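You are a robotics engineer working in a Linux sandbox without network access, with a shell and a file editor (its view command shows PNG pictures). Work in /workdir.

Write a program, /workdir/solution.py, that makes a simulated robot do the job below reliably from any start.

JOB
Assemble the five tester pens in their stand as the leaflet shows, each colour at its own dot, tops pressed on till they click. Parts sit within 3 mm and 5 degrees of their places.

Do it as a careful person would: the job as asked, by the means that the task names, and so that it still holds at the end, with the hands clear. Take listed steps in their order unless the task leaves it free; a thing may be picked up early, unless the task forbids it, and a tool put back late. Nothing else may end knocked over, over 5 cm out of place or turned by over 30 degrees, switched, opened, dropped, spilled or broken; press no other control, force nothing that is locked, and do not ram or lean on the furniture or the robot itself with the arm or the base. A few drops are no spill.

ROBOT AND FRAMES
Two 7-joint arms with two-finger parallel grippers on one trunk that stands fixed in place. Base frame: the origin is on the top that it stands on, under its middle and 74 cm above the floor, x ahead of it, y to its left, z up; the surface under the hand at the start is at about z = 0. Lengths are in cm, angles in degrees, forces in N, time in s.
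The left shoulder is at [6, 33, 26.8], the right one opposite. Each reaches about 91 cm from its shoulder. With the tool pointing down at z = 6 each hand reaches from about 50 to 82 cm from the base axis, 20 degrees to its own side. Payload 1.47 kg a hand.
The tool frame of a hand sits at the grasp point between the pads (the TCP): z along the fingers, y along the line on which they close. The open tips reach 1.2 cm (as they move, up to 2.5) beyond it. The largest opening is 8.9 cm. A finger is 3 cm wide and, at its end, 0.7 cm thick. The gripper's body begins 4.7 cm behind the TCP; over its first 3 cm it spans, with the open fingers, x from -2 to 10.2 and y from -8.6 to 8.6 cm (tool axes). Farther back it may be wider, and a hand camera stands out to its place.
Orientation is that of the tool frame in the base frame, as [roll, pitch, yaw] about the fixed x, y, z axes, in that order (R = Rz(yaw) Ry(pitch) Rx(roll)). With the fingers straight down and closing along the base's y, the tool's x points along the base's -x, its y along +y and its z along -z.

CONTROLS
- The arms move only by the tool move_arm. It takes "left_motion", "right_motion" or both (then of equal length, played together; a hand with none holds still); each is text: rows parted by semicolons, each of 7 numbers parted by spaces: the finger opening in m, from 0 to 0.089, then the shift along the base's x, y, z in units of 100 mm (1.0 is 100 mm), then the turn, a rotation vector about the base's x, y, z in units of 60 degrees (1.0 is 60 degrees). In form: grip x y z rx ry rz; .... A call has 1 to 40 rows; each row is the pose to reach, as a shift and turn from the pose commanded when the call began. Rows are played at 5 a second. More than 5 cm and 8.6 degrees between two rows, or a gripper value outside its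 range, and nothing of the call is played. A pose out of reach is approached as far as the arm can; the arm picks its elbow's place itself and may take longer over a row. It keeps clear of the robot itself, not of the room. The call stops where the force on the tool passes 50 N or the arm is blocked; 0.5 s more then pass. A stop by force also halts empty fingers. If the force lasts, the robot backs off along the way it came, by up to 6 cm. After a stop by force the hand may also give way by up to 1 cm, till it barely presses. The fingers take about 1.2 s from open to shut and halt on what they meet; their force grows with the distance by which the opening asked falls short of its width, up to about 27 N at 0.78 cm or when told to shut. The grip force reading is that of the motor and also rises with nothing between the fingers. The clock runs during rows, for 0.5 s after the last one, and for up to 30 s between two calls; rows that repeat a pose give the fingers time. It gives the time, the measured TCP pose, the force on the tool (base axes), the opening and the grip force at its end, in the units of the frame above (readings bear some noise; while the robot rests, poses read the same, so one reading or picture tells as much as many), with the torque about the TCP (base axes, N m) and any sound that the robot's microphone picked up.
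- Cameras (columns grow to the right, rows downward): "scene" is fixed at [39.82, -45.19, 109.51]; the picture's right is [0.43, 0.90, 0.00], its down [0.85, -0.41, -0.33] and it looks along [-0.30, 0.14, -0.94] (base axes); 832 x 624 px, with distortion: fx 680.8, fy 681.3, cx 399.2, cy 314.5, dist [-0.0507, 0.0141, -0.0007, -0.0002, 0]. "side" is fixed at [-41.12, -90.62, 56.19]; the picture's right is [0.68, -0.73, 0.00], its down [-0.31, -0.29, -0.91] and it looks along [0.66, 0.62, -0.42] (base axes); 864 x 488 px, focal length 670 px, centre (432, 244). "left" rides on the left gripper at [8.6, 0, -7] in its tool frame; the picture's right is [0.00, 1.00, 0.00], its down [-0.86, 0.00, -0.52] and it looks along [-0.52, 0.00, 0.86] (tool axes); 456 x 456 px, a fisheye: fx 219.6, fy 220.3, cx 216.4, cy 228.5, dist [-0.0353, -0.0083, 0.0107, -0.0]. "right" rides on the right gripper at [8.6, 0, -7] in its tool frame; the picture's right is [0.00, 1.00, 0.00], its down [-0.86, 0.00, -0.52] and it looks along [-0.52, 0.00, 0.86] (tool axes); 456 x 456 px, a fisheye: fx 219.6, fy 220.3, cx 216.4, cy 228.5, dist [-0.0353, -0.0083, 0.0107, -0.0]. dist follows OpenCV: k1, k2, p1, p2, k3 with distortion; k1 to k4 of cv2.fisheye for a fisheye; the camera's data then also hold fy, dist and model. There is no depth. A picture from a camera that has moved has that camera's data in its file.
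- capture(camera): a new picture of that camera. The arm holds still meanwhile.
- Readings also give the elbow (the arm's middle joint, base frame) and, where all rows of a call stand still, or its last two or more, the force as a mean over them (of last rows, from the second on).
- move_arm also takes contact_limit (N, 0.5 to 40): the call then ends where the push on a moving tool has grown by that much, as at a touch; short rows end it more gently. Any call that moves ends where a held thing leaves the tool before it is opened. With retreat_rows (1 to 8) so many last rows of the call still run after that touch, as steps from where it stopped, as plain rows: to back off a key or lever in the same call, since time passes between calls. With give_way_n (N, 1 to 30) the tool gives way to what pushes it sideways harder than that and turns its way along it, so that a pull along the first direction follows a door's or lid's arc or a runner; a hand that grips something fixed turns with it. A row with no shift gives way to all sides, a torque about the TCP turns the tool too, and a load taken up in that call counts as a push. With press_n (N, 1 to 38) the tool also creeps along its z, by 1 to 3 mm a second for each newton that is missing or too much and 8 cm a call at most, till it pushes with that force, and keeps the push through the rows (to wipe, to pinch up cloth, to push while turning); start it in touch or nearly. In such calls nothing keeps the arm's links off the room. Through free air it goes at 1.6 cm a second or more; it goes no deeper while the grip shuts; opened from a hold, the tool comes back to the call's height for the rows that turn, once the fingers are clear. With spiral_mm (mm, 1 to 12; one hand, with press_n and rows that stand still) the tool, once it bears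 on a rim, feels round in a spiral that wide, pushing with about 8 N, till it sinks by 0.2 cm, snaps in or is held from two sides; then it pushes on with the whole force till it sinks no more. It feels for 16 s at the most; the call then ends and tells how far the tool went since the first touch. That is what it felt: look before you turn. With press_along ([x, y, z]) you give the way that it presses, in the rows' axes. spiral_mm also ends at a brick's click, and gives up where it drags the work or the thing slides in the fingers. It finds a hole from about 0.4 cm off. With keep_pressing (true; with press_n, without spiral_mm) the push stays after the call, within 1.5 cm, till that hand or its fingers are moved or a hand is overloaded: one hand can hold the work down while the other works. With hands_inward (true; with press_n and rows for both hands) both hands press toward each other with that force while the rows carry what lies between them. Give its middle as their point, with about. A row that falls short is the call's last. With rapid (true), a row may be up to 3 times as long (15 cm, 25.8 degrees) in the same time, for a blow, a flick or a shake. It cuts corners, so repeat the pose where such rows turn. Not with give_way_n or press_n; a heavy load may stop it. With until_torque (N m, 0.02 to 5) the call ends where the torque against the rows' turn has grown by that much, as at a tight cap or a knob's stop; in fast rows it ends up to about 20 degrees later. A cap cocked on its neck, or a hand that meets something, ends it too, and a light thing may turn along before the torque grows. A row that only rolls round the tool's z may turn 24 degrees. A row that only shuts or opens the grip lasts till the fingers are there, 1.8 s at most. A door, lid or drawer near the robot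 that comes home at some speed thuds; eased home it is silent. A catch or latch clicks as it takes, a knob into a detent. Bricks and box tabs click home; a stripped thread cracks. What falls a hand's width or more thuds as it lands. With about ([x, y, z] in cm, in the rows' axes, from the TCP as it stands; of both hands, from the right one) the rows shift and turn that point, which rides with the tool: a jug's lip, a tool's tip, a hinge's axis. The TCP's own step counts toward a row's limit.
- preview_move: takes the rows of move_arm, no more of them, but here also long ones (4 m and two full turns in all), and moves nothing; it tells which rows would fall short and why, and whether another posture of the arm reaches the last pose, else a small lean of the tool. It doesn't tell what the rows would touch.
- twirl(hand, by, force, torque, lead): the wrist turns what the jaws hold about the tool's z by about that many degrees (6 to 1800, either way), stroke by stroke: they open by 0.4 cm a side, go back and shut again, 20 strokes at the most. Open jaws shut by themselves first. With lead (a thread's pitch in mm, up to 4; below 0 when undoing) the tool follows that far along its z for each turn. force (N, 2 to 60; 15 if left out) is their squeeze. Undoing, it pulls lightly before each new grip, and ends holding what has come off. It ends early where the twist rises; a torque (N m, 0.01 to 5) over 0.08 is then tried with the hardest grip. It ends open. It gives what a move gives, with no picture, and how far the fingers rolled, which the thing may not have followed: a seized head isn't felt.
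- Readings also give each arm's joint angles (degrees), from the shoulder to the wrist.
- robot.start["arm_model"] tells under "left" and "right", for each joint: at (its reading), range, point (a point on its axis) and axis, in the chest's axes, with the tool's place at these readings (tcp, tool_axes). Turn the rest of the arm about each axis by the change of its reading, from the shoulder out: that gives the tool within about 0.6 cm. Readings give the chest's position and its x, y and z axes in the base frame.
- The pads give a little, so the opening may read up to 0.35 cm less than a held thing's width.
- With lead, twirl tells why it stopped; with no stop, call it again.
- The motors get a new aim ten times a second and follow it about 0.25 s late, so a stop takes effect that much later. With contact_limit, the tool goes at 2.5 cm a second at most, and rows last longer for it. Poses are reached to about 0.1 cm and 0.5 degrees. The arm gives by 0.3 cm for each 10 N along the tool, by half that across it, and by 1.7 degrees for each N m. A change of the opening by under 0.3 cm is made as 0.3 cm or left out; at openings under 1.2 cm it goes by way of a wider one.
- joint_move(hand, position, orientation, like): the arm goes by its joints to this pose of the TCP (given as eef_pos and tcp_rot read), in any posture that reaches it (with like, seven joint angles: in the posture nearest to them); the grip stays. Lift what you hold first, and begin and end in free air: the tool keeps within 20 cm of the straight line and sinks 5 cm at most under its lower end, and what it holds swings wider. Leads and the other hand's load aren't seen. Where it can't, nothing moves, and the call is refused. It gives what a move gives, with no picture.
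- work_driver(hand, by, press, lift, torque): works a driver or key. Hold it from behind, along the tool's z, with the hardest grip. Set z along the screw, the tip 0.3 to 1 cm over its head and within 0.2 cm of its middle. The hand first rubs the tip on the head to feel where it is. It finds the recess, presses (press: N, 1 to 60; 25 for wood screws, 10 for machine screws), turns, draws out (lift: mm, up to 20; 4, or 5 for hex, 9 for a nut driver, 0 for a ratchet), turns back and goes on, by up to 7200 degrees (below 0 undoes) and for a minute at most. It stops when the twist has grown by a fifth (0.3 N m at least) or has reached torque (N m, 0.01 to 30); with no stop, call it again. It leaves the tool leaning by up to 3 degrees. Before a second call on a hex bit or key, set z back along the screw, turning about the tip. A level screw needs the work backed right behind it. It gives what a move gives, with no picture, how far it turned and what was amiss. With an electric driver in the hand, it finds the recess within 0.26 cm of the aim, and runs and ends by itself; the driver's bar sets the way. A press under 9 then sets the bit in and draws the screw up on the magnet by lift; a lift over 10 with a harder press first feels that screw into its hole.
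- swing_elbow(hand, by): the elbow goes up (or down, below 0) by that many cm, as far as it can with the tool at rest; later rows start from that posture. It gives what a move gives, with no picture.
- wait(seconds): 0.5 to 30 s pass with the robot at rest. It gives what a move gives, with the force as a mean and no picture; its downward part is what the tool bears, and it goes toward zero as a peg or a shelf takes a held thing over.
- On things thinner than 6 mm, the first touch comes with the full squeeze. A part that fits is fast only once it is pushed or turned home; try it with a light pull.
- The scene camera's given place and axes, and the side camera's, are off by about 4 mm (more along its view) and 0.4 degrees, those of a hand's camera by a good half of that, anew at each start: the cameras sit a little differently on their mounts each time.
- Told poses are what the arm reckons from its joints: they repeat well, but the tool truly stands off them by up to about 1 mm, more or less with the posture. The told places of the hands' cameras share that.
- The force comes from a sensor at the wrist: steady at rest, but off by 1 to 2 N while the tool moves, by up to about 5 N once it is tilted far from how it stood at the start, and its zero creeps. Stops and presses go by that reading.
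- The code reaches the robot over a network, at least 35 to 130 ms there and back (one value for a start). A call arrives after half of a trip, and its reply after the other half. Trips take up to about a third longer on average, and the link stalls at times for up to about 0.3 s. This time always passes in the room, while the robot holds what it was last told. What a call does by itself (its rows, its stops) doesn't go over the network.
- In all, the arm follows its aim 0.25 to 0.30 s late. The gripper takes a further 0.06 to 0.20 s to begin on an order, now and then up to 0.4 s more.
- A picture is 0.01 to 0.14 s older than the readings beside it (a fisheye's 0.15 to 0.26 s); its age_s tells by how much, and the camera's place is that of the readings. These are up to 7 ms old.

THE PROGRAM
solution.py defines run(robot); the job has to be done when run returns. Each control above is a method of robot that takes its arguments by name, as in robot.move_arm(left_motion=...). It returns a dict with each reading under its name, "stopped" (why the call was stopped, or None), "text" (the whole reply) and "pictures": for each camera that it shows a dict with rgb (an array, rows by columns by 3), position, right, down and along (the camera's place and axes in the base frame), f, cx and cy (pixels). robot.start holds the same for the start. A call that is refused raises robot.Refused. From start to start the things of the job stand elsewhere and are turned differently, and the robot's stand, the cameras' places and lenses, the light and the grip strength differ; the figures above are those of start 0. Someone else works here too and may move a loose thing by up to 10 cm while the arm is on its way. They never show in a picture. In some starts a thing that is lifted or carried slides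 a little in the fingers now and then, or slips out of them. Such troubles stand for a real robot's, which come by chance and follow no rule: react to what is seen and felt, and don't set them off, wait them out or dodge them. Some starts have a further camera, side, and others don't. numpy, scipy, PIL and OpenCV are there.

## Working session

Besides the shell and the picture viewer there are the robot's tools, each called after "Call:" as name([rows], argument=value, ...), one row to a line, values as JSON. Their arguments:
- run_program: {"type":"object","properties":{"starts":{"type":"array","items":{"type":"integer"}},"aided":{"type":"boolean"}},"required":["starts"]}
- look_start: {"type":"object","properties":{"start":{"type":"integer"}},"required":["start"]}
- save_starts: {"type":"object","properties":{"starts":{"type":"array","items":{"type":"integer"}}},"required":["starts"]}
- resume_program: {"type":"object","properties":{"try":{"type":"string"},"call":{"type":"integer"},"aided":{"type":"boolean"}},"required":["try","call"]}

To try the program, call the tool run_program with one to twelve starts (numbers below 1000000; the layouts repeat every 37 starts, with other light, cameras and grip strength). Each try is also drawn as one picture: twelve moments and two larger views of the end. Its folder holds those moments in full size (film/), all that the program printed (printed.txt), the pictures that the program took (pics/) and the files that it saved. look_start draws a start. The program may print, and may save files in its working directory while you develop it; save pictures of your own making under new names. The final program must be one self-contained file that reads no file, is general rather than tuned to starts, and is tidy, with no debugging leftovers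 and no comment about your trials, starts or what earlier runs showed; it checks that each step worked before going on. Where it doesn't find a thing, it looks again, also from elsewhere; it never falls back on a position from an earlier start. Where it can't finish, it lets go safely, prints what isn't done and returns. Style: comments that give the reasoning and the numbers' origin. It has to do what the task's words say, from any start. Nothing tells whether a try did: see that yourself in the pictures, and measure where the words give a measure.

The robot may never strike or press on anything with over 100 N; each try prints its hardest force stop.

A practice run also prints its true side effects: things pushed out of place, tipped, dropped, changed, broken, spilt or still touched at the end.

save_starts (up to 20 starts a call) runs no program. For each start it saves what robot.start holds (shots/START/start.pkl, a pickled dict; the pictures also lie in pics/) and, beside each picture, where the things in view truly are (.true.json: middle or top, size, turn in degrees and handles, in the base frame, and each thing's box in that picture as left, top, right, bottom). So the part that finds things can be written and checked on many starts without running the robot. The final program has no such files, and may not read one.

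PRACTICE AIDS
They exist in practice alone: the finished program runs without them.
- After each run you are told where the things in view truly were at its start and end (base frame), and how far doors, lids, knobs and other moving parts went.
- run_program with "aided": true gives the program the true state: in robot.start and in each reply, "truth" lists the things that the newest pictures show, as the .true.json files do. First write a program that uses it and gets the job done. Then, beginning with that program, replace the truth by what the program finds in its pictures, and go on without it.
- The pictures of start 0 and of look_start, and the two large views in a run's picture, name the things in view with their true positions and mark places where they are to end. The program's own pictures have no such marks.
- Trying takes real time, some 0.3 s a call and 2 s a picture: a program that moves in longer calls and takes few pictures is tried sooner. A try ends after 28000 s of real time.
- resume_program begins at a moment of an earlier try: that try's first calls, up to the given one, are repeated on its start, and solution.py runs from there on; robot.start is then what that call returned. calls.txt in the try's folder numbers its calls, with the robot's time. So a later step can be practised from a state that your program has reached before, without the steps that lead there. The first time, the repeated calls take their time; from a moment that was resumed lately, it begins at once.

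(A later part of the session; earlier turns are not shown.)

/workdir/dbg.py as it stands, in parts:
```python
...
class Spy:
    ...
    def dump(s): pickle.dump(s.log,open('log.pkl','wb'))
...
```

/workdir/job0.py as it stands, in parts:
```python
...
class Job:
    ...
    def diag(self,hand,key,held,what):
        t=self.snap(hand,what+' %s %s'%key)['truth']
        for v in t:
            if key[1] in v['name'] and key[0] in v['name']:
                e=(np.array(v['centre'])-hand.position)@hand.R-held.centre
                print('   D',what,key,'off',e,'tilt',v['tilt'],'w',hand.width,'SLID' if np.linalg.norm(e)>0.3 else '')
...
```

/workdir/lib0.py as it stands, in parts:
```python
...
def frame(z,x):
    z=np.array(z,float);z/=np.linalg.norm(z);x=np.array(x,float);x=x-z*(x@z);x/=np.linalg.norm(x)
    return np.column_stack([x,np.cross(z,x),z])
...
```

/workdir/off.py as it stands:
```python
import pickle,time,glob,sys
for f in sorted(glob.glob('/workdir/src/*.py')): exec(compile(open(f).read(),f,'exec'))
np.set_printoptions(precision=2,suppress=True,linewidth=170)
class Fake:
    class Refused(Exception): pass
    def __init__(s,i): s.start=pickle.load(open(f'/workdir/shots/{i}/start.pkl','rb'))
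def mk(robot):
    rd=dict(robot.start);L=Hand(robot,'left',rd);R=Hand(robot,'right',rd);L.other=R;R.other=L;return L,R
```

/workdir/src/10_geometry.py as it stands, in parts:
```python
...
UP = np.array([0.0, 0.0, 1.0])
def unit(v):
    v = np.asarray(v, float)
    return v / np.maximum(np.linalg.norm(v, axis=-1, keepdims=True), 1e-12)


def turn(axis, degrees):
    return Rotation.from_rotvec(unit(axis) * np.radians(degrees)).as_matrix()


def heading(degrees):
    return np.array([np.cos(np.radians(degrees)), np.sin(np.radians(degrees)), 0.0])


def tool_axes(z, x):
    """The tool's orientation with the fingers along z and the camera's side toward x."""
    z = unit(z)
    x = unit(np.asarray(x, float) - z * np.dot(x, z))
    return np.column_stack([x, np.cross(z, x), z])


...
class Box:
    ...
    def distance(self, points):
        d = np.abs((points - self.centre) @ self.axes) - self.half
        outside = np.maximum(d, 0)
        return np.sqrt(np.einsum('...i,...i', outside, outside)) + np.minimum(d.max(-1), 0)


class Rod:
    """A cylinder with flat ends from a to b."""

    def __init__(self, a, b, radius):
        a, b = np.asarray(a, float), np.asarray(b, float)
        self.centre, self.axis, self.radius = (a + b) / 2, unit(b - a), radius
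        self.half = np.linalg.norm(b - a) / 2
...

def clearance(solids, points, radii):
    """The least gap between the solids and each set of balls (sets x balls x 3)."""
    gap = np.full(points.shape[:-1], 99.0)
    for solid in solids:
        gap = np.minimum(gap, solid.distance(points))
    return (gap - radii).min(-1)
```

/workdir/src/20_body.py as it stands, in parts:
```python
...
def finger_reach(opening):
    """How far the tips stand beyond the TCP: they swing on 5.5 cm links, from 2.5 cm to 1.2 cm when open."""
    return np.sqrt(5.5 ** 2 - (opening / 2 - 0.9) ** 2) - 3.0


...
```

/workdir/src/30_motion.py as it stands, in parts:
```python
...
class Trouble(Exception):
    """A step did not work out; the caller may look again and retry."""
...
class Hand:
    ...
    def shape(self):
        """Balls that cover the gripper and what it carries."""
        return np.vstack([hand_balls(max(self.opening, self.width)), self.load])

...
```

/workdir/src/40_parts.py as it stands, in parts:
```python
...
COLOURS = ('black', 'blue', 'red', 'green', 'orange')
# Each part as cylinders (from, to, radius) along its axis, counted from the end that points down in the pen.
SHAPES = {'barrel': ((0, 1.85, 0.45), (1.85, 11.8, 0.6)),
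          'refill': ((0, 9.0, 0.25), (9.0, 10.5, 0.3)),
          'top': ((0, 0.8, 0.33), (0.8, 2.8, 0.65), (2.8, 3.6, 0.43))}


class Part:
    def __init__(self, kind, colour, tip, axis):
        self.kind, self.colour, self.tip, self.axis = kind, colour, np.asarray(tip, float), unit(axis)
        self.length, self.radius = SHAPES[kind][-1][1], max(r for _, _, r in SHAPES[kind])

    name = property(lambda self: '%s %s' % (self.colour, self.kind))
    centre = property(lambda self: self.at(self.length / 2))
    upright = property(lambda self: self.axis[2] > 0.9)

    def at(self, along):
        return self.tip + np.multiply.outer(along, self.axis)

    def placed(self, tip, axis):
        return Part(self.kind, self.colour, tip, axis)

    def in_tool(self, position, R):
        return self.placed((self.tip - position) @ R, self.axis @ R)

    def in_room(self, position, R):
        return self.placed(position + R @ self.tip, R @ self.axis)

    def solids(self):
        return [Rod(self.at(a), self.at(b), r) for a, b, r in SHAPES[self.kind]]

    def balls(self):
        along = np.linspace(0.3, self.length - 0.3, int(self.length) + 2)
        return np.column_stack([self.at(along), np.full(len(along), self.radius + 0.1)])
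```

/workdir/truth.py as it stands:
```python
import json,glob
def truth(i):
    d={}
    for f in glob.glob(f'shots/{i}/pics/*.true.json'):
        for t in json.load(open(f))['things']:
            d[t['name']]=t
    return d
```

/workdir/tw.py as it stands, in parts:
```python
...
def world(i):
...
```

View /workdir/v/a.png

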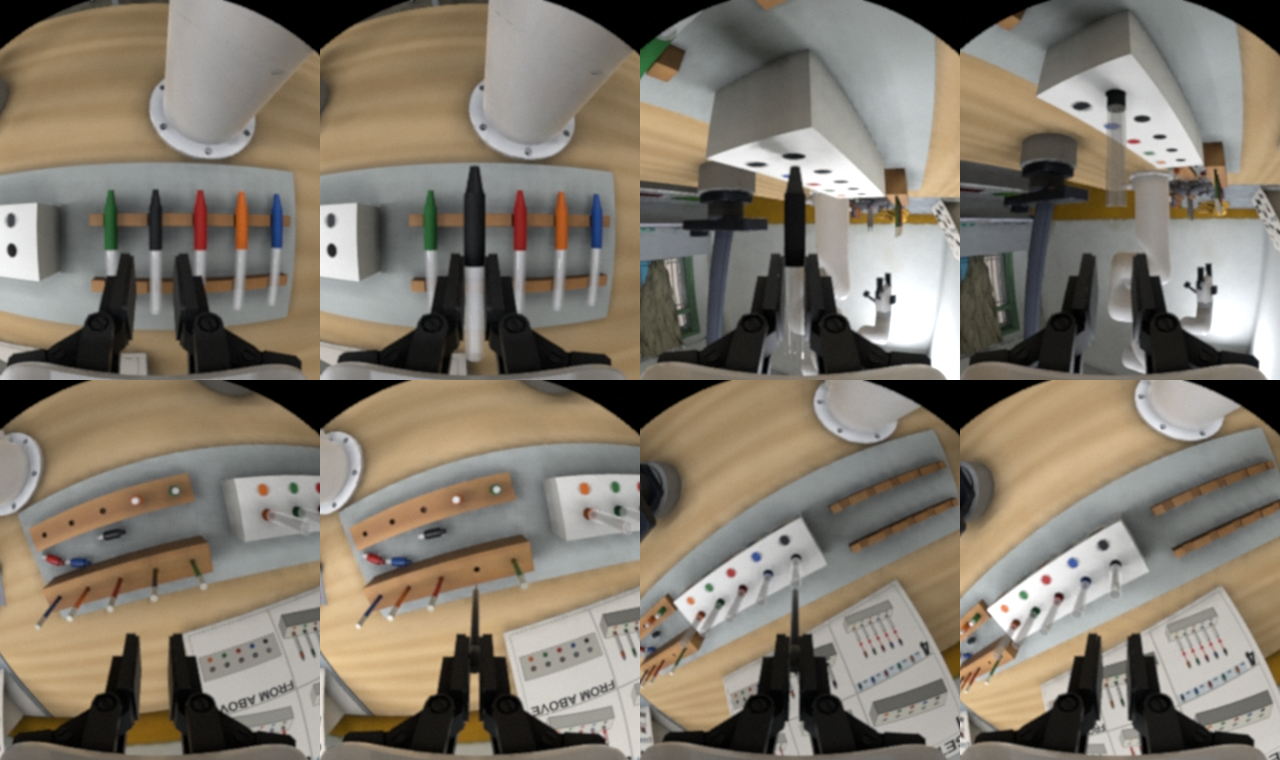

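```bash
cd /workdir && python3 - <<'E'
s=open('src/10_geometry.py').read()
s=s.replace('''        return np.sqrt(np.einsum('...i,...i', outside, outside)) + np.minimum(d.max(-1), 0)
''','''        return np.sqrt(np.einsum('...i,...i', outside, outside)) + np.minimum(d.max(-1), 0)

    def hides(self, points, eye):
        """Whether the box lies between the eye and each point."""
        start, ray = (eye - self.centre) @ self.axes, (points - eye) @ self.axes + 1e-9
        a, b = (-self.half - start) / ray, (self.half - start) / ray
        enters, leaves = np.minimum(a, b).max(-1), np.maximum(a, b).min(-1)
        return (enters < leaves) & (enters < 1) & (leaves > 0)
''')
s=s.replace('''

def clearance(''','''
    def hides(self, points, eye):
        axes = tool_axes(self.axis, eye - self.centre)
        return Box(self.centre, axes, 2 * np.array([self.radius, self.radius, self.half])).hides(points, eye)


class Place:
    """A level frame."""

    def __init__(self, origin, yaw):
        self.origin, self.yaw, self.axes = np.asarray(origin, float), yaw, turn(UP, yaw)

    def at(self, points):
        return self.origin + points @ self.axes.T

    def box(self, centre, size):
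        return Box(self.at(centre), self.axes, size)

    def moved(self, change):
        return Place(self.origin + change[:3], self.yaw + change[3])

    def grid(self, half_x, half_y, pitch):
        x, y = (np.arange(-round(half / pitch), round(half / pitch) + 1) * pitch for half in (half_x, half_y))
        return self.at(np.stack(np.broadcast_arrays(x[:, None], y, 0), -1))


def ramp(x, low, high):
    return np.clip((x - low) / (high - low), 0, 1)


def clearance(''')
open('src/10_geometry.py','w').write(s)
s=open('src/40_parts.py').read()
a=s.index("# Each part as cyl");b=s.index("class Part:")
s=s[:a]+'''# Each part as cylinders (from, to, radius) along its axis, counted from the end that points down in the pen.
# The last one is white or clear, the others have the pen's colour. All sizes are measured in rectified pictures.
SHAPES = {'barrel': ((0, 1.0, 0.35), (1.0, 2.0, 0.48), (2.0, 5.7, 0.62), (5.7, 11.8, 0.58)),
          'refill': ((0.6, 9.0, 0.23), (9.0, 10.5, 0.3)),
          'top': ((0, 0.8, 0.4), (0.8, 2.8, 0.65), (2.8, 3.6, 0.43))}


'''+s[b:]
s=s.replace('''    def solids(self):''','''    def moved(self, change, pivot, axes=np.eye(3)):
        """Shifted, and turned about the pivot, by six figures (cm and degrees) in the given axes."""
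        R = Rotation.from_rotvec(axes @ change[3:], degrees=True).as_matrix()
        return self.placed(pivot + R @ (self.tip - pivot) + axes @ change[:3], R @ self.axis)

    def solids(self):''')
open('src/40_parts.py','w').write(s)
E
cat > src/45_kit.py <<'E'
# ---------------------------------------------------------------- the kit

# The stand, from the middle of its top: five holes and, 2.8 cm beside them, five coloured dots.
ROW = np.arange(2, -3, -1) * 4.2
HOLES, DOTS = (np.array([(x, y, 0) for y in ROW]) for x in (0.8, -2.0))
DISCS, DISC_RADIUS = np.vstack([HOLES, DOTS]), 0.67
STAND = np.array([7.0, 23.0, 5.0])
# The board, from the middle of its top, with the wooden pieces on it (middle, size): the tops' rack, the refills'
# block and the barrels' two rails.
BOARD = np.array([18.0, 77.0, 0.9])
WOOD = (((-4.25, -26, 0.8), (3.5, 21, 1.6)), ((3.75, -26, 2.1), (3.5, 21, 4.2)),
        ((-3.0, 26, 0.8), (1.2, 21, 1.6)), ((3.5, 26, 0.8), (1.2, 21, 1.6)))
# Where the middle one of five parts is kept on the board: its tip and its axis.
KEPT = {'barrel': ((-5.8, 26, 1.8), (1, 0, 0)), 'refill': ((3.75, -26, 0.4), UP), 'top': ((-4.25, -26, 0.8), UP)}
# Height over the stand's top of each fitted part's tip, and of the rim that it goes through.
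SEAT = {'barrel': -4.4, 'refill': -4.3, 'top': 6.6}
RIM = {'barrel': 0.0, 'refill': 7.4, 'top': 7.4}


class Surroundings:
    """What may stand around the free zones: nothing steeper than 2 in 1, nor higher than the leaflet (27 cm)."""

    def __init__(self, *zones):
        self.zones = [Rod([6, y, -200], [6, y, 200], 16) for y in (-33, 33)] + list(zones)

    def distance(self, points):
        outside = np.min([zone.distance(points) for zone in self.zones], 0)
        return np.maximum(points[..., 2] - 27, (points[..., 2] - 2 * outside) / np.sqrt(5))


def wall(direction, distance):
    """Everything beyond that distance along a level direction."""
    return Box(np.multiply(direction, distance + 100), tool_axes(UP, direction), [200, 600, 600])


class Kit:
    """Where the board and the stand are. `order` names the colour of each dot."""

    def __init__(self, board, stand, order):
        self.board, self.stand, self.order = board, stand, order

    table = property(lambda self: wall_below(self.board.origin[2] - BOARD[2]))
    plate = property(lambda self: self.board.box(-BOARD[2] / 2 * UP, BOARD))
    holder = property(lambda self: self.stand.box(-STAND[2] / 2 * UP, STAND))
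    wood = property(lambda self: [self.board.box(*piece) for piece in WOOD])
    solids = property(lambda self: [self.table, self.plate, self.holder] + self.wood)

    def hole(self, colour):
        return self.stand.at(HOLES[self.order.index(colour)])

    def fitted(self, kind, colour):
        return Part(kind, colour, self.hole(colour) + SEAT[kind] * UP, UP)

    def slots(self, kind, colour):
        tip, axis = KEPT[kind]
        return [Part(kind, colour, self.board.at(np.add(tip, [0, y, 0])), self.board.axes @ axis) for y in ROW]

    def floor(self, points):
        """The height of what a lying part rests on at these points; on the rails that is their notches."""
        height = np.full(points.shape[:-1], self.board.origin[2] - BOARD[2])
        for box, notch in zip([self.plate, self.holder] + self.wood, (0, 0, 0, 0, 0.4, 0.4)):
            over = (np.abs((points - box.centre) @ box.axes) < box.half)[..., :2].all(-1)
            height = np.where(over, np.maximum(height, box.centre[2] + box.half[2] - notch), height)
        return height

    def lying(self, kind, colour, middle, yaw):
        """The part as it comes to rest there: at the slope that brings its middle lowest."""
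        part = Part(kind, colour, middle, heading(yaw))
        along, radius = np.array([(s, r) for a, b, r in SHAPES[kind] for s in np.linspace(a + 0.15, b - 0.15, 7)]).T
        along -= part.length / 2
        slopes = np.radians(np.arange(-30, 31))[:, None]
        heights = (self.floor(part.at(along)) + radius * np.cos(slopes) - along * np.sin(slopes)).max(1)
        best = np.argmin(heights + 0.02 * np.abs(slopes[:, 0]))
        axis = part.axis * np.cos(slopes[best]) + UP * np.sin(slopes[best])
        return part.placed([*middle[:2], heights[best]] - axis * part.length / 2, axis)

    def keep_out(self):
        """The arms stay low only over the board and toward the robot, as the leaflet and other work stand close
        to it. They also keep from the wall behind the table and from the doorway beyond its left end."""
        x, y, _ = self.board.origin
        return [Surroundings(self.board.box([-40.5, 0, 0], [100, 99, 400])), wall([1, 0, 0], x + 36),
                Box([x + 46, y + 111, 0], np.eye(3), [100, 100, 400]), wall([0, 1, 0], 62)]


def wall_below(height):
    return Box([0, 0, height - 5], np.eye(3), [400, 400, 10])
E
cat > src/60_seeing.py <<'E'
# ---------------------------------------------------------------- pictures

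def gripper_outline(position, R, opening):
    """Boxes that cover what the gripper hides from its own camera."""
    tip, boxes = finger_reach(opening), [((-1, 0, -9.2), (6.6, 12, 10))]
    for side in (-1, 1):
        boxes += [((0, side * (opening / 2 + 0.7), tip - 2.2), (3.2, 1.5, 4.6)),
                  ((0, side * (opening / 2 + 2.2), tip - 6.0), (3.4, 4.6, 4.6))]
    return [Box(position + R @ centre, R, size) for centre, size in boxes]


class View:
    """A hand camera's picture. `mount` corrects the told camera by a shift and a turn in its own axes,
    and `white` is the colour that the stand has in this camera."""

    def __init__(self, picture, gripper, mount, white):
        self.picture, self.gripper, self.white = picture, gripper, white
        told = np.column_stack([picture[name] for name in ('right', 'down', 'along')])
        self.place = picture['position'] + told @ mount[:3]
        self.axes = told @ Rotation.from_rotvec(mount[3:], degrees=True).as_matrix()

    def remounted(self, mount):
        return View(self.picture, self.gripper, mount, self.white)

    @functools.cached_property
    def rgb(self):
        """With the colour cast taken out, and scaled so that the usual brightness is 1."""
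        rgb = self.picture['rgb'] / self.white
        return (rgb / np.median(rgb[40:280, 100:340, 1])).astype(np.float32)

    @functools.cached_property
    def evidence(self):
        """For each colour a picture from 0 to 1. In log(red / green) and log(blue / green) the parts lie at: red
        (1.0, 0), orange (0.6, -0.6), green (-0.5, -0.5), blue (-0.3, 0.5); wood is at (0.26, -0.34) at most."""
        rgb = self.rgb
        red, blue = (np.log((rgb[..., k] + 0.05) / (rgb[..., 1] + 0.05)) for k in (0, 2))
        seen = {'red': ramp(np.minimum(red, red + blue), 0.25, 0.6),
                'green': ramp(np.minimum(-red, -blue), 0.1, 0.32),
                'blue': ramp(np.minimum(blue - red, 2 * blue), 0.2, 0.6)}
        seen['orange'] = ramp(np.minimum(red, -blue), 0.32, 0.46) * ramp(rgb[..., 0], 0.4, 0.6) * (1 - seen['red'])
        plain = 1 - np.max(list(seen.values()), 0)
        around = cv2.medianBlur(np.clip(rgb * 100, 1, 255).astype(np.uint8), 31) / np.float32(100)
        seen['black'] = plain * ramp(rgb.max(2) / np.clip(around.max(2), 0.8, 1.1), 0.72, 0.45)
        seen['white'] = plain * ramp(rgb.min(2) / around.min(2), 1.1, 1.35)
        seen['wood'] = (red - blue) / 0.4
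        # Each of the five colours, and a hole, is dark in at least one channel.
        seen['spot'] = ramp(rgb.min(2) / cv2.dilate(cv2.blur(rgb.min(2), (3, 3)), np.ones((17, 17))), 0.85, 0.45)
        return seen

    def project(self, points):
        lens, ray = self.picture, (points - self.place) @ self.axes
        across = np.hypot(ray[..., 0], ray[..., 1]) + 1e-9
        angle = np.arctan2(across, ray[..., 2])
        bent = angle * np.polyval([*lens['dist'][::-1], 1], angle ** 2)
        # The told centre counts from the corner of the first pixel, arrays from its middle.
        return ray[..., :2] * (bent / across)[..., None] * [lens['f'], lens['fy']] + [lens['cx'], lens['cy']] - 0.5

    def rays(self, pixels):
        lens = self.picture
        flat = (pixels + 0.5 - [lens['cx'], lens['cy']]) / [lens['f'], lens['fy']]
        angle = bent = np.linalg.norm(flat, axis=-1, keepdims=True)
        for _ in range(4):
            angle = bent / np.polyval([*lens['dist'][::-1], 1], angle ** 2)
        return np.concatenate([unit(flat) * np.sin(angle), np.cos(angle)], -1) @ self.axes.T

    def sample(self, image, points):
        pixels = self.project(points).astype(np.float32)
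        flat = pixels.reshape(-1, pixels.shape[-2], 2)
        return cv2.remap(image, flat, None, cv2.INTER_LINEAR).reshape(pixels.shape[:-1] + image.shape[2:])

    def sees(self, points, solids=()):
        """The lens is good out to 54 degrees from its axis."""
        visible = unit(points - self.place) @ self.axes[:, 2] > np.cos(np.radians(54))
        for solid in [*self.gripper, *solids]:
            visible &= ~solid.hides(points, self.place)
        return visible


def chart(views, colour, points, solids=()):
    """The evidence for a colour at these points, from all views that see them (near ones count most),
    and whether any does."""
    total, weights = np.zeros(points.shape[:-1]), np.zeros(points.shape[:-1])
    for view in views:
        weight = view.sees(points, solids) / np.sum((points - view.place) ** 2, -1) ** 2
        total += weight * view.sample(view.evidence[colour], points)
        weights += weight
    return total / np.maximum(weights, 1e-12), weights > 0


def matches(image, points, pitch, size, pattern, yaws, count=1):
    """The best places (score, point, yaw) of a pattern in a chart whose rows run along y. The pattern gives for
    points of its own frame where the chart should be high and where low; a perfect match scores 1."""
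    scores = []
    for yaw in yaws:
        high, low = pattern(Place([0, 0, 0], 0).grid(size / 2, size / 2, pitch) @ turn(UP, yaw))
        scores.append(cv2.filter2D(image, -1, high / high.sum() - low / low.sum(), borderType=cv2.BORDER_CONSTANT))
    best, turns, found = np.max(scores, 0), np.argmax(scores, 0), []
    for _ in range(count):
        at = np.unravel_index(best.argmax(), best.shape)
        found.append((best[at], points[at], yaws[turns[at]]))
        best[np.linalg.norm(points - points[at], axis=-1) < size / 2] = -1
    return found


# ---------------------------------------------------------------- finding the stand and the board

def stand_pattern(points):
    apart = np.linalg.norm(points[..., None, :] - DISCS, axis=-1).min(-1)
    return apart < DISC_RADIUS, (apart > DISC_RADIUS + 0.3) & (np.abs(points) < STAND / 2 - 0.3).all(-1)


def find_stand(views, around, reach):
    """The stand's rough place within `reach` of a point at the height of its top, or None."""
    points = Place(around, 0).grid(reach + 12, reach + 12, 0.2)
    image = chart(views, 'spot', points)[0]
    score, point, yaw = matches(image, points, 0.2, 24, stand_pattern, np.arange(0, 360, 3))[0]
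    if score < 0.4:
        return None
    # Turned half round, the pattern nearly fits again; the dots are the row that has colours.
    both = [Place(point, yaw), Place(Place(point, yaw).at(HOLES[2] + DOTS[2]), yaw + 180)]
    return max(both, key=lambda stand: dot_colours(views, stand)[:, 1:].sum())


def dot_colours(views, stand):
    """How much each dot looks like each colour."""
    points = np.array([Place(dot, 0).grid(0.3, 0.3, 0.15) for dot in stand.at(DOTS)])
    return np.column_stack([chart(views, colour, points)[0].mean((1, 2)) for colour in COLOURS])


def disc_pixels(view, stand, solids):
    """The middles of the holes and dots that show plainly near where they should: {number: pixel}."""
    found = {}
    for number, centre in enumerate(stand.at(DISCS)):
        for _ in range(4):
            points = Place(centre, 0).grid(1.3, 1.3, 0.1)
            rgb, apart = view.sample(view.rgb, points), np.linalg.norm(points - centre, axis=-1)
            ground = np.median(rgb[(apart > 1.05) & (apart < 1.3)], 0)
            contrast = ground - np.median(rgb[apart < 0.5], 0) + 1e-6
            share = ramp((ground - rgb) @ contrast / (contrast @ contrast), 0.25, 0.75) * (apart < 1.15) + 1e-9
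            centre = np.tensordot(share, points, 2) / share.sum()
        radius = np.sqrt(share.sum() / np.pi) * 0.1
        if (abs(radius - DISC_RADIUS) < 0.12 and (contrast / ground).max() > 0.4
                and view.sees(points[apart < 1.0], solids).all()):
            found[number] = view.project(centre)
    return found


def disc_errors(views, pixels, stand):
    """In units of 0.2 px, which is how well a disc's middle is found."""
    return np.concatenate([(view.project(stand.at(DISCS[k])) - pixel) / 0.2
                           for view, found in zip(views, pixels) for k, pixel in found.items()])


def calibrate(views, stand):
    """The camera's mount and the stand's place that fit views from several sides, and the error left (px).
    The mount is expected within 0.3 cm and 0.3 degrees of what is told."""
    pixels = []
    for view in views:
        rough = find_stand([view], stand.origin, 3)
        pixels.append(disc_pixels(view, rough, ()) if rough and rough.axes[:, 0] @ stand.axes[:, 0] > 0 else {})
    if sum(len(found) >= 7 for found in pixels) < 3:
        raise Trouble('the stand does not show in enough pictures')

    def errors(x):
        return np.append(disc_errors([view.remounted(x[:6]) for view in views], pixels, stand.moved(x[6:])), x[:6] / 0.3)

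    fit = least_squares(errors, np.zeros(10), loss='soft_l1', f_scale=2)
    return fit.x[:6], stand.moved(fit.x[6:]), 0.2 * np.median(np.abs(fit.fun))


def board_pattern(points):
    outside = Box([0, 0, 0], np.eye(3), BOARD).distance(points)
    wood = clearance([Box([x, y, 0], np.eye(3), size) for (x, y, _), size in WOOD], points[..., None, :], 0)
    return (outside > 0.5) & (outside < 1.5) | (wood < -0.3), (outside < -0.3) & (wood > 1)


def find_board(views, stand):
    """The board's rough place, or None: a grey plate on a wooden table, with wooden pieces on it."""
    points = Place(stand.origin - (STAND[2] - 1) * UP, 0).grid(55, 55, 0.4)
    wood, seen = chart(views, 'wood', points)
    image = np.where(seen, np.clip(wood, 0, 1), 0.5)
    score, point, yaw = matches(image, points, 0.4, 82, board_pattern, np.arange(0, 360, 2))[0]
    return Place(point - UP, yaw) if score > 0.5 else None


def refine_board(views, kit):
    """Moves the board's model onto the edges between wood and grey. Only edges whose side face is turned away
    from the camera are used, as those are true outlines."""
    for reach in (1.2, 0.8, 0.5, 0.5):
        rows, offsets = [], []
        for box in [kit.plate] + kit.wood:
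            for k, sign in itertools.product((0, 1), (-1, 1)):
                normal, half = sign * box.axes[:, k], box.half[1 - k] - 0.3
                edge = (box.centre + box.half[2] * UP + box.half[k] * normal
                        + np.outer(np.linspace(-half, half, int(half) + 4), box.axes[:, 1 - k]))
                across = edge[:, None] + np.outer(np.linspace(-reach, reach, 15), normal) + 0.02 * UP
                for view in views:
                    wood = view.sample(view.evidence['wood'], across)
                    inner, outer = wood[:, :3].mean(1), wood[:, -3:].mean(1)
                    good = ((np.abs(inner - outer) > 0.6) & view.sees(across, kit.solids).all(1)
                            & (unit(view.place - edge) @ normal < 0.05))
                    # Edges count less from afar, where a pixel and the arm's own errors are larger.
                    weight = 20 / np.linalg.norm(edge[good] - view.place, axis=1)
                    inside = ramp(wood[good], outer[good, None], inner[good, None]).mean(1)
                    swing = np.radians(np.cross(edge[good] - kit.board.origin, normal)[:, 2])
                    rows.append(weight[:, None] * np.column_stack([np.tile(normal[:2], (len(swing), 1)), swing]))
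                    offsets.append(weight * (inside - 0.5) * 2 * reach * 15 / 14)
        rows, offsets = np.vstack(rows), np.concatenate(offsets)
        fit = least_squares(lambda x: np.append(rows @ x - offsets, 0.2 * x), np.zeros(3), loss='soft_l1', f_scale=0.1)
        kit.board = kit.board.moved(np.insert(fit.x, 2, 0))
    return np.count_nonzero(np.abs(fit.fun) < 0.15)


# ---------------------------------------------------------------- finding parts

def silhouette(part, eye, rays, start, blur):
    """How far the part, from `start` along it, covers each ray with its colour and with its white end."""
    cos, toward = rays @ part.axis, part.tip - eye
    sin = np.sqrt(np.maximum(1 - cos ** 2, 1e-6))
    aside = np.abs(rays @ np.cross(part.axis, toward)) / sin
    along = (rays @ toward * cos - part.axis @ toward) / sin
    covers = []
    for a, b, radius in SHAPES[part.kind]:
        bulge = np.abs(cos) * np.sqrt(np.maximum(radius ** 2 - aside ** 2, 0))
        inside = np.minimum(radius - aside, bulge + np.minimum(along - max(a, start) * sin, b * sin - along))
        covers.append(ramp(inside, -blur, blur) * (b > start))
    white, coloured = covers.pop(), np.max(covers, 0)
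    return (np.where(cos < 0, np.minimum(coloured, 1 - white), coloured),
            np.where(cos < 0, white, np.minimum(white, 1 - coloured)))


class Window:
    """The pixels of a view around a part that nothing hides."""

    def __init__(self, view, part, solids, margin):
        self.view = view
        along = np.linspace(0, part.length, int(3 * part.length))
        free = along[clearance(solids, part.at(along)[:, None], 0) > 0] if part.upright else along
        self.start = free[0] if len(free) else 0.0
        spine = part.at(along[along >= self.start])
        distance = np.linalg.norm(spine - view.place, axis=1)
        self.pixel = distance.mean() / view.picture['f']
        mask, pixels = np.zeros(view.rgb.shape[:2], np.uint8), view.project(spine).round().astype(int)
        for pixel, far in zip(pixels, distance):
            cv2.circle(mask, pixel.tolist(), int((part.radius + margin) * view.picture['f'] / max(far, 5)) + 1, 1, -1)
        rows, columns = np.nonzero(mask)
        rays = view.rays(np.column_stack([columns, rows]))
        depth = distance[np.argmax(rays @ unit(spine - view.place).T, 1)] - 2 * part.radius
        keep = view.sees(view.place + rays * depth[:, None], solids)
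        self.rays, self.shown = rays[keep], keep.sum() / max(len(keep), 1)
        self.colour, self.white = (view.evidence[name][rows, columns][keep] for name in (part.colour, 'white'))

    def cover(self, part, blur=0.0):
        return silhouette(part, self.view.place, self.rays, self.start, max(blur, self.pixel))


def windows(views, part, solids, margin):
    """Of the views that show a fair share of the part, the three that show it best."""
    found = [Window(view, part, solids, margin) for view in views if view.sees(part.at([0, part.length / 2])).any()]
    return sorted((w for w in found if w.shown > 0.35), key=lambda w: w.pixel / w.shown)[:3]


def likeness(views, part, solids):
    """How well the pictures bear the part out: the overlap (0 to 1) of its outline with its colour, and the share
    of its white end that is white. None where no picture shows the place."""
    sums = np.zeros(4)
    for window in windows(views, part, solids, 0.5):
        coloured, white = window.cover(part)
        sums += [np.minimum(coloured, window.colour).sum(), np.maximum(coloured, window.colour).sum(),
                 white @ window.white, white.sum()]
    return np.array([sums[0] / sums[1], sums[2] / (sums[3] + 1)]) if sums[1] > 10 else None


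def fit_part(views, part, solids, spread, axes=np.eye(3)):
    """Moves the part's outline onto its colour. `spread` is how far it may be off, as three shifts and three turns
    in the given axes (0 where it can't). Neighbouring pixels err together, so each is given little weight."""
    spread, first = np.asarray(spread, float), part
    free, x = np.diag(spread)[spread > 0], np.zeros(np.count_nonzero(spread))
    for margin, blur in ((0.9, 0.4), (0.5, 0.0)):
        near = windows(views, part, solids, margin)

        def errors(x):
            moved = first.moved(x @ free, first.centre, axes)
            return np.concatenate([x] + [(w.cover(moved, blur)[0] - w.colour) * 0.5 for w in near])

        x = least_squares(errors, x, diff_step=None, xtol=1e-3, ftol=1e-3, max_nfev=15).x
        part = first.moved(x @ free, first.centre, axes)
    return part


def settle(views, part, kit, solids):
    """Fits a part that stands in a hole or lies, and gives it with its score; a lying one is tried both ways round."""
    if part.upright:
        fits = [fit_part(views, part, solids, (0.12, 0.12, 0, 0, 0, 0))]
    else:
        fits, yaw = [], np.degrees(np.arctan2(part.axis[1], part.axis[0]))
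        coloured = (SHAPES[part.kind][0][0] + SHAPES[part.kind][-1][0]) / 2
        for flipped in (part, kit.lying(part.kind, part.colour, part.at(2 * coloured - part.length / 2), yaw + 180)):
            for _ in range(2):
                flipped = fit_part(views, flipped, solids, (1, 1, 0, 0, 0, 20))
                flipped = kit.lying(part.kind, part.colour, flipped.centre,
                                    np.degrees(np.arctan2(flipped.axis[1], flipped.axis[0])))
            fits.append(flipped)
    scores = [likeness(views, fit, solids) for fit in fits]
    scores = [0 if score is None else score @ [1, 0.25] for score in scores]
    return max(scores), fits[np.argmax(scores)]


def lying_guesses(views, kind, colour, kit, solids, around, reach):
    """Where the colour forms a bar of the part's size on the board or the table."""
    part = Part(kind, colour, [0, 0, 0], [1, 0, 0])
    begins, ends = SHAPES[kind][0][0], SHAPES[kind][-1][0]
    points = Place(around, 0).grid(*reach, 0.15)
    points[..., 2] = kit.floor(points) + part.radius + 0.05
    image = chart(views, colour, points, solids)[0]

    def bar(own):
        outside = np.maximum(np.abs(own[..., 0]) - (ends - begins) / 2, np.abs(own[..., 1]) - part.radius)
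        return outside < 0, (outside > 0.15) & (outside < 0.7)

    found = matches(image, points, 0.15, ends + 1.6, bar, np.arange(0, 180, 5 if ends > 5 else 12), 3)
    return [kit.lying(kind, colour, point + heading(yaw) * (part.length - begins - ends) / 2, yaw)
            for score, point, yaw in found if score > 0.2]
E
cat > data.py <<'E'
from tw import *
import os
RUNS=sorted(glob.glob('runs/022_*'))+['runs/020_start13','runs/020_start24']
def load(r):
    L=pickle.load(open(r+'/log.pkl','rb'));n=int(r.split('start')[1]);Sx,Sy,_,_=world(n%37)
    for l in L: l['view']=View(l['pictures'][l['side']],gripper_outline(l['position'],l['R'],l['width']),np.zeros(6),np.ones(3))
    return L,np.array([Sx,Sy,0])
def views(r,tags=None):
    L,S=load(r);C=pickle.load(open('cal.pkl','rb'))
    for l in L: l['view']=View(l['view'].picture,l['view'].gripper,*C[r,l['side']])
    return [l for l in L if tags is None or l['tag'].split()[0] in tags],S,C[r]
def save(ims,name='v/a.png',gain=140):
    cv2.imwrite(name,np.clip(np.asarray(ims)[...,::-1]*gain,0,255).astype(np.uint8))
E
cat > t9.py <<'E'
from data import *
C={}
for r in RUNS:
    L,S=load(r);t=time.time()
    st=find_stand([l['view'] for l in L[:1]],[28,0,5.9],25);t1=time.time()-t
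    if st is None: print(r,'none in first');st=find_stand([l['view'] for l in L[1:2]],[28,-14,5.9],25)
    o=[r[-7:],st.origin-S,st.yaw%360,'%.1fs'%t1]
    for side in('left','right'):
        V=[l['view'] for l in L if l['tag']=='stand' and l['side']==side];t=time.time()
        m,s,e=calibrate(V,st);o+=[side[0],s.origin-S,'%.2f'%((s.yaw+180)%360-180),'e%.2f'%e]
        v=V[0].remounted(m);w=np.median(v.sample(v.rgb,Place(s.at([2.5,0,0]),s.yaw).grid(.5,10,.25)).reshape(-1,3),0);C[r,side]=m,w
    for l in L: l['view']=View(l['view'].picture,l['view'].gripper,*C[r,l['side']])
    V=[l['view'] for l in L if l['tag']=='stand'];order=[COLOURS[k] for k in dot_colours(V,s).argmax(1)];assert order==list(COLOURS)
    t=time.time();V=[l['view'] for l in L if l['tag'] in('over','stand')][:6];b=find_board(V,s);kit=Kit(b,s,order);o+=['B',b.origin-S,b.yaw%360]
    n=refine_board([l['view'] for l in L if l['tag'] in('bay','stand')],kit);o+=[kit.board.origin-S,'%.2f'%((kit.board.yaw+180)%360-180),n,'%.1fs'%(time.time()-t)]
    print(*o);C[r]=kit
pickle.dump(C,open('cal.pkl','wb'))
E
python3 t9.py
```

```text
start37 [0.2 0.1 5.9] 0 2.6s l [-0.07  0.11  5.92] 0.13 e0.12 r [-0.03 -0.06  5.99] 0.08 e0.11 B [ 0.77 -0.06  0.99] 0 [0.95 0.   0.99] 0.10 1092 8.1s
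start44 [ 0.2 -0.1  5.9] 0 2.5s l [0.06 0.03 5.91] -0.23 e0.09 r [ 0.02 -0.06  5.93] 0.18 e0.10 B [ 1.22 -0.46  0.93] 0 [ 1.05 -0.02  0.93] -0.03 1145 7.4s
start51 [-0.2  0.1  5.9] 0 2.5s l [-0.09  0.06  5.95] 0.09 e0.07 r [-0.01 -0.    5.89] -0.29 e0.08 B [ 0.79 -0.    0.89] 0 [0.94 0.04 0.89] 0.02 1085 7.7s
start52 [0.  3.9 5.9] 0 2.4s l [0.05 0.06 5.96] -0.55 e0.09 r [0.02 0.   5.88] 0.02 e0.14 B [ 1.22 -0.4   0.88] 0 [ 1.04 -0.01  0.88] -0.12 1075 7.5s
start54 [0.2 0.1 5.9] 0 2.0s l [-0.03 -0.05  5.93] -0.13 e0.07 r [0.04 0.06 5.88] 0.24 e0.08 B [ 0.84 -0.34  0.88] 0 [ 0.98 -0.01  0.88] 0.03 1112 7.8s
start56 [-0.4 -0.1  5.9] 0 2.1s l [-0.06 -0.05  5.95] -0.13 e0.12 r [0.03 0.02 5.92] 0.08 e0.08 B [ 0.83 -0.38  0.92] 0 [ 0.98 -0.05  0.92] 0.08 1120 8.0s
start57 [-0.2 -0.1  5.9] 0 2.4s l [-0.06 -0.09  5.97] -0.29 e0.10 r [0.03 0.01 5.89] -0.18 e0.10 B [ 0.83 -0.39  0.89] 0 [ 0.99 -0.08  0.89] -0.04 1092 7.2s
start62 [ 0.  -0.1  5.9] 0 2.1s l [-0.01 -0.04  5.93] -0.06 e0.09 r [0.05 0.04 5.93] 0.31 e0.16 B [ 0.85 -0.36  0.93] 0 [ 1.03 -0.03  0.93] 0.09 1014 6.2s
start65 [-0.2  0.1  5.9] 0 1.7s l [-0.02 -0.03  5.87] -0.22 e0.07 r [-0.02  0.    5.87] -0.14 e0.11 B [ 1.18 -0.4   0.87] 0 [ 1.   -0.01  0.87] -0.10 1136 6.0s
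start67 [-0.2 -0.5  5.9] 0 1.7s l [ 0.02 -0.09  5.96] -0.10 e0.09 r [0.   0.07 5.9 ] 0.13 e0.10 B [ 0.8  -0.33  0.9 ] 0 [ 1.01 -0.04  0.9 ] -0.01 1108 6.1s
start69 [ 0.2 -0.1  5.9] 0 1.7s l [0.08 0.01 5.93] -0.06 e0.12 r [-0.02  0.05  5.96] 0.03 e0.10 B [ 1.18 -0.35  0.96] 0 [1.04 0.04 0.96] -0.04 1102 5.9s
start70 [-0.2 -0.1  5.9] 0 1.7s l [-0.03 -0.08  5.9 ] -0.21 e0.10 r [-0.02  0.03  5.93] 0.15 e0.13 B [ 1.18 -0.37  0.93] 0 [0.98 0.02 0.93] -0.08 1006 6.8s
start13 [0.  0.1 5.9] 0 1.8s l [-0.06 -0.04  5.88] -0.10 e0.07 r [ 0.08 -0.02  5.88] 0.21 e0.13 B [ 0.88 -0.42  0.88] 0 [ 1.   -0.03  0.88] 0.09 1067 6.8s
start24 [0.2 0.3 5.9] 0 2.1s l [0.03 0.04 5.95] -0.25 e0.10 r [-0.04  0.1   5.91] -0.23 e0.09 B [ 1.16 -0.3   0.91] 0 [0.99 0.08 0.91] -0.11 1104 6.5s
```

```bash
cd /workdir && python3 - <<'E'
s=open('src/60_seeing.py').read()
a=s.index("    scores = []\n    for yaw in yaws:");b=s.index("    best, turns, found")
s=s[:a]+'''    high, low = pattern(Place([0, 0, 0], 0).grid(size / 2, size / 2, pitch))
    kernel, scores = (high / high.sum() - low / low.sum()).astype(np.float32), []
    for yaw in yaws:
        turned = cv2.warpAffine(kernel, cv2.getRotationMatrix2D([len(kernel) // 2] * 2, float(yaw), 1), kernel.shape)
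        scores.append(cv2.filter2D(image.astype(np.float32), -1, turned))
'''+s[b:]
s=s.replace('''def chart(views, colour, points, solids=()):
    """The evidence for a colour at these points, from all views that see them (near ones count most),
    and whether any does."""
    total, weights = np.zeros(points.shape[:-1]), np.zeros(points.shape[:-1])''','''def chart(views, colour, points, solids=(), unseen=0.0):
    """The evidence for a colour at these points, from all views that see them; near ones count most."""
    total, weights = np.full(points.shape[:-1], unseen * 1e-12), np.full(points.shape[:-1], 1e-12)''')
s=s.replace("    return total / np.maximum(weights, 1e-12), weights > 0","    return total / weights")
s=s.replace("chart(views, 'spot', points)[0]","chart(views, 'spot', points, unseen=0.4)").replace("chart(views, colour, points)[0]","chart(views, colour, points)").replace("chart(views, colour, points, solids)[0]","chart(views, colour, points, solids)")
s=s.replace('''    wood, seen = chart(views, 'wood', points)
    image = np.where(seen, np.clip(wood, 0, 1), 0.5)
''','''    image = np.clip(chart(views, 'wood', points, unseen=0.5), 0, 1)
''')
s=s.replace("(outside < -0.3) & (wood > 1)","(outside < -0.3) & (wood > 1)")
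open('src/60_seeing.py','w').write(s)
E
python3 t9.py | cut -c1-60,110-200 | head -5
cat > t10.py <<'E'
from data import *
import sys
def find(V,kind,colour,kit,others):
    solids=kit.solids+[s for p in others for s in p.solids()]
    g=kit.slots(kind,colour)
    g=[p for p in g if (lambda s:s is not None and s[0]>0.1)(likeness(V,p,solids))]
    g+=lying_guesses(V,kind,colour,kit,solids,kit.board.at(np.array([0,-25 if kind!='barrel' else 25,0])),(14,24))
    return sorted((settle(V,p,kit,solids) for p in g),key=lambda x:-x[0])
for r in RUNS[:12]:
    L,S,kit=views(r,['bay']);Sx,Sy,fix,parts=world(int(r.split('start')[1])%37);V=[l['view'] for l in L];known=[];t=time.time()
    for kind in SHAPES:
        o=[]
        for c in COLOURS:
            f=find(V,kind,c,kit,known);T=parts[kind,c]
            if not f: o.append('none');continue
            s,p=f[0];known.append(p);e=p.centre-T.centre
            ang=np.degrees(np.arccos(np.clip(p.axis@T.axis,-1,1)))
            rest=[x[0] for x in f if np.linalg.norm(x[1].centre-p.centre)>1]
            o.append('%.2f/%.2f %5.2f %5.2f%s%s'%(s,max(rest+[0]),e[0],e[1],' z%.1f'%e[2] if abs(e[2])>.2 else '',' a%d'%ang if ang>3 else ''))
        print(r[-2:],kind[:3],' | '.join(o),'%.0fs'%(time.time()-t))
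E
python3 t10.py
```

```text
start37 [0.2 0.1 5.9] 0 1.3s l [-0.07  0.11  5.92] 0.13 e0.1  0.99] 0 [0.95 0.   0.99] 0.10 1092 3.1s
start44 [ 0.2 -0.1  5.9] 0 1.2s l [0.06 0.03 5.91] -0.23 e0.6  0.93] 0 [ 1.05 -0.02  0.93] -0.03 1145 3.1s
start51 [-0.2  0.1  5.9] 0 1.2s l [-0.09  0.06  5.95] 0.09 e0.    0.89] 0 [0.94 0.04 0.89] 0.02 1085 2.8s
start52 [0.  3.9 5.9] 0 1.0s l [0.05 0.06 5.96] -0.55 e0.09 8] 0 [ 1.04 -0.01  0.88] -0.12 1075 2.7s
start54 [0.2 0.1 5.9] 0 1.1s l [-0.03 -0.05  5.93] -0.13 e0.0.88] 0 [ 0.98 -0.01  0.88] 0.03 1112 3.0s
37 bar 0.96/0.00 -0.19  0.13 | 1.00/0.00 -0.19  0.03 | 1.04/0.00 -0.17  0.08 | 0.99/0.00 -0.16  0.11 | 0.96/0.00 -0.22  0.06 8s
37 ref 0.82/0.68 -0.03 -0.08 | 0.27/0.19  0.02 -0.10 | 0.51/0.30 -0.04 -0.08 | 0.28/0.24 -4.55  5.51 z-5.3 a90 | 0.84/0.39 -0.02 -0.03 20s
37 top 0.82/0.31  0.10 -0.09 a178 | 0.79/0.19 -0.05 -0.03 | 0.89/0.00 -0.02  0.06 a87 | 0.87/0.23 -0.05 -0.04 | 0.75/0.00 -0.05  0.01 a178 34s
44 bar 0.97/0.42 -0.06  0.08 | 1.03/0.00 -0.03 -0.00 | 1.06/0.00 -0.07  0.05 | 1.03/0.00 -0.05  0.06 | 1.00/0.00 -0.08  0.04 10s
44 ref 0.81/0.49  0.02 -0.07 | 0.25/0.21 -3.33 -0.02 z-5.4 a90 | 0.54/0.24  0.01 -0.07 | 0.25/0.13  0.06 -0.02 | 0.76/0.43  0.03 -0.03 22s
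44 top 0.86/0.39 -0.00 -0.06 | 0.82/0.00 -0.02 -0.09 | 0.88/0.00 -0.02 -0.03 | 0.63/0.24 -0.04  0.00 | 0.77/0.00  0.13 -0.10 34s
51 bar 0.99/0.31 -0.21  0.07 | 1.03/0.00 -0.21  0.05 | 1.05/0.00 -0.19  0.05 | 1.02/0.00 -0.20  0.03 | 1.02/0.00 -0.23  0.05 8s
51 ref 0.87/0.67  0.00 -0.09 | 0.34/0.31 -9.84  7.33 z-4.0 a106 | 0.57/0.27 -0.04 -0.11 | 0.28/0.11 -0.01  0.03 | 0.79/0.42 -0.08 -0.07 17s
51 top 0.84/0.42 -0.06  0.04 | 0.76/0.00 -0.16  0.05 a178 | 0.93/0.00 -0.03  0.12 | 0.58/0.33 -0.12  0.04 | 0.83/0.00 -0.04  0.03 28s
52 bar 1.01/0.26 -0.13  0.07 | 1.06/0.00 -0.04  0.05 | 1.07/0.00 -0.07  0.03 | 1.03/0.00 -0.13  0.01 | 1.01/0.00 -0.06  0.05 8s
52 ref 0.84/0.66  0.03 -0.06 | 0.31/0.24  0.02 -0.13 | 0.52/0.26  0.01 -0.10 | 0.27/0.25  0.03  0.01 | 0.82/0.47 -0.01 -0.06 19s
52 top 0.89/0.29 -0.03 -0.06 a179 | 0.88/0.00  0.02 -0.11 a179 | 0.91/0.00  0.02 -0.01 a178 | 0.87/0.23  0.05 -0.12 a179 | 0.83/0.00 -0.00 -0.06 33s
54 bar 0.97/0.26 -0.18 -0.02 | 1.02/0.00 -0.12 -0.06 | 1.04/0.00 -0.13 -0.04 | 0.98/0.00 -0.17 -0.04 | 0.98/0.00 -0.17 -0.05 10s
54 ref 0.89/0.62 -0.03  0.11 | 0.30/0.29  0.06 -0.08 | 0.50/0.35 -0.05  0.05 | 0.26/0.26 -0.04  0.12 | 0.83/0.34 -0.02  0.16 22s
54 top 0.86/0.35 -0.06 -0.00 | 0.90/0.00 -0.02  0.03 | 0.89/0.00  0.01 -0.02 a179 | 0.80/0.26 -0.04 -0.01 | 0.72/0.00 -0.05  0.05 35s
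56 bar 1.02/0.32 -0.19 -0.01 | 1.06/0.00 -0.15 -0.10 | 1.09/0.00 -0.17 -0.05 | 1.06/0.00 -0.19 -0.04 | 1.05/0.00 -0.18 -0.09 10s
56 ref 0.92/0.54  0.05  0.06 | 0.29/0.24  0.05 -0.12 | 0.57/0.25  0.04 -0.08 | 0.36/0.12  0.01  0.05 | 0.82/0.38  0.03  0.06 21s
56 top 0.91/0.41  0.07 -0.02 | 0.95/0.00  0.02 -0.02 a179 | 0.89/0.00  0.01  0.01 a179 | 0.65/0.27 -0.06 -0.01 | 0.81/0.42  0.05 -0.03 34s
57 bar 1.01/0.28 -0.18 -0.06 | 1.05/0.00 -0.11 -0.10 | 1.08/0.00 -0.15 -0.08 | 1.06/0.00 -0.19 -0.12 | 1.01/0.00 -0.15 -0.08 10s
57 ref 0.89/0.57  0.00  0.00 | 0.46/0.25 -0.01 -0.19 | 0.55/0.25  0.01 -0.17 | 0.29/0.18  0.01  0.01 | 0.77/0.49 -0.06 -0.01 20s
57 top 0.88/0.39 -0.01 -0.01 | 0.93/0.00  0.00 -0.04 a18 | 0.96/0.00  0.02 -0.07 a8 | 0.57/0.25 -0.05 -0.05 | 0.85/0.00  0.03 -0.05 33s
62 bar 0.98/0.32 -0.11 -0.04 | 1.08/0.00 -0.11 -0.11 | 1.06/0.00 -0.10 -0.09 | 1.02/0.00 -0.09 -0.07 | 1.02/0.00 -0.11 -0.08 10s
62 ref 0.89/0.63  0.05  0.10 | none | 0.54/0.29 -0.04 -0.02 | 0.32/0.18  0.03  0.12 | 0.81/0.41  0.00  0.11 22s
62 top 0.82/0.57  0.15  0.04 a33 | 0.64/0.00 -0.01 -0.01 | 0.85/0.00  0.05  0.07 a153 | 0.74/0.33 -0.04  0.01 | 0.79/0.30 -0.01  0.05 a171 33s
65 bar 1.00/0.20 -0.14 -0.01 | 1.04/0.00 -0.07 -0.10 | 1.06/0.00 -0.10 -0.07 | 0.97/0.00 -0.15 -0.05 | 0.99/0.00 -0.11 -0.08 8s
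65 ref 0.88/0.72 -0.06 -0.06 | 0.26/0.24 -4.68  4.32 z-5.4 a90 | 0.47/0.23 -0.09 -0.11 | 0.33/0.29 -10.21  0.10 z-4.3 a103 | 0.86/0.55 -0.12 -0.02 18s
65 top 0.88/0.28 -0.09  0.03 | 0.87/0.00 -0.03  0.04 | 0.94/0.00 -0.12  0.11 a178 | 0.86/0.28 -0.09  0.02 a174 | 0.93/0.24 -0.06 -0.00 31s
67 bar 0.99/0.32 -0.09 -0.04 | 1.03/0.00 -0.06 -0.08 | 1.04/0.00 -0.07 -0.07 | 1.03/0.00 -0.08 -0.07 | 0.99/0.00 -0.08 -0.07 8s
67 ref 0.85/0.75 -0.01  0.08 | 0.24/0.24 -2.06  5.92 z-2.4 a60 | 0.41/0.24 -0.04 -0.11 | 0.15/0.00 -7.48 17.61 z-0.5 a90 | 0.82/0.47 -0.03  0.06 19s
67 top 0.85/0.41  0.16  0.02 a179 | 0.68/0.20 -0.04  0.08 | 0.91/0.00  0.01  0.06 a179 | 0.53/0.24 -0.06 -0.01 | 0.83/0.00  0.08  0.01 a177 31s
69 bar 0.98/0.31 -0.07  0.05 | 1.05/0.00 -0.02 -0.03 | 1.06/0.00 -0.03  0.01 | 1.03/0.00 -0.07  0.03 | 1.02/0.00 -0.05 -0.00 9s
69 ref 0.78/0.54 -0.01  0.00 | 0.30/0.23  0.03 -0.05 | 0.62/0.29 -0.02 -0.03 | 0.45/0.00 -0.01  0.07 | 0.80/0.43 -0.03 -0.02 20s
69 top 0.84/0.45 -0.02  0.06 | 0.93/0.00 -0.02  0.09 | 0.85/0.00 -0.02  0.06 | 0.70/0.00 -0.08  0.08 | 0.86/0.33 -0.01  0.04 32s
70 bar 0.94/0.28 -0.08  0.03 | 1.08/0.00 -0.05 -0.04 | 1.04/0.00 -0.05  0.00 | 0.97/0.00 -0.06  0.01 | 1.00/0.00 -0.08  0.01 10s
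70 ref 0.87/0.71 -0.04 -0.01 | 0.28/0.22 -2.67  0.42 z-5.4 a90 | 0.49/0.24 -0.07 -0.00 | 0.27/0.23 -0.04  0.01 | 0.85/0.56 -0.07  0.02 21s
70 top 0.82/0.40 -0.11  0.09 | 0.88/0.00 -0.03  0.04 | 0.86/0.00 -0.14  0.06 a177 | 0.90/0.32 -0.04 -0.04 | 0.85/0.29  0.01  0.04 35s
```

```bash
cd /workdir && cat > t11.py <<'E'
from data import *
rows=[]
for r in [RUNS[k] for k in(0,1,7,9)]:
    L,S,kit=views(r,['bay']);v=L[3]['view'];P=Place(S+[7.3,-26,4.9],0).grid(4,15,0.06)
    im=v.sample(v.rgb,P);e=np.stack([v.sample(v.evidence[k],P) for k in('red','green','blue')],-1)+v.sample(v.evidence['orange'],P)[...,None]*[1,.6,0]+v.sample(v.evidence['black'],P)[...,None]*.5
    rows.append(np.hstack([im,e*1.7]))
save(np.vstack(rows))
E
python3 t11.py
```

```text
(no output)
```

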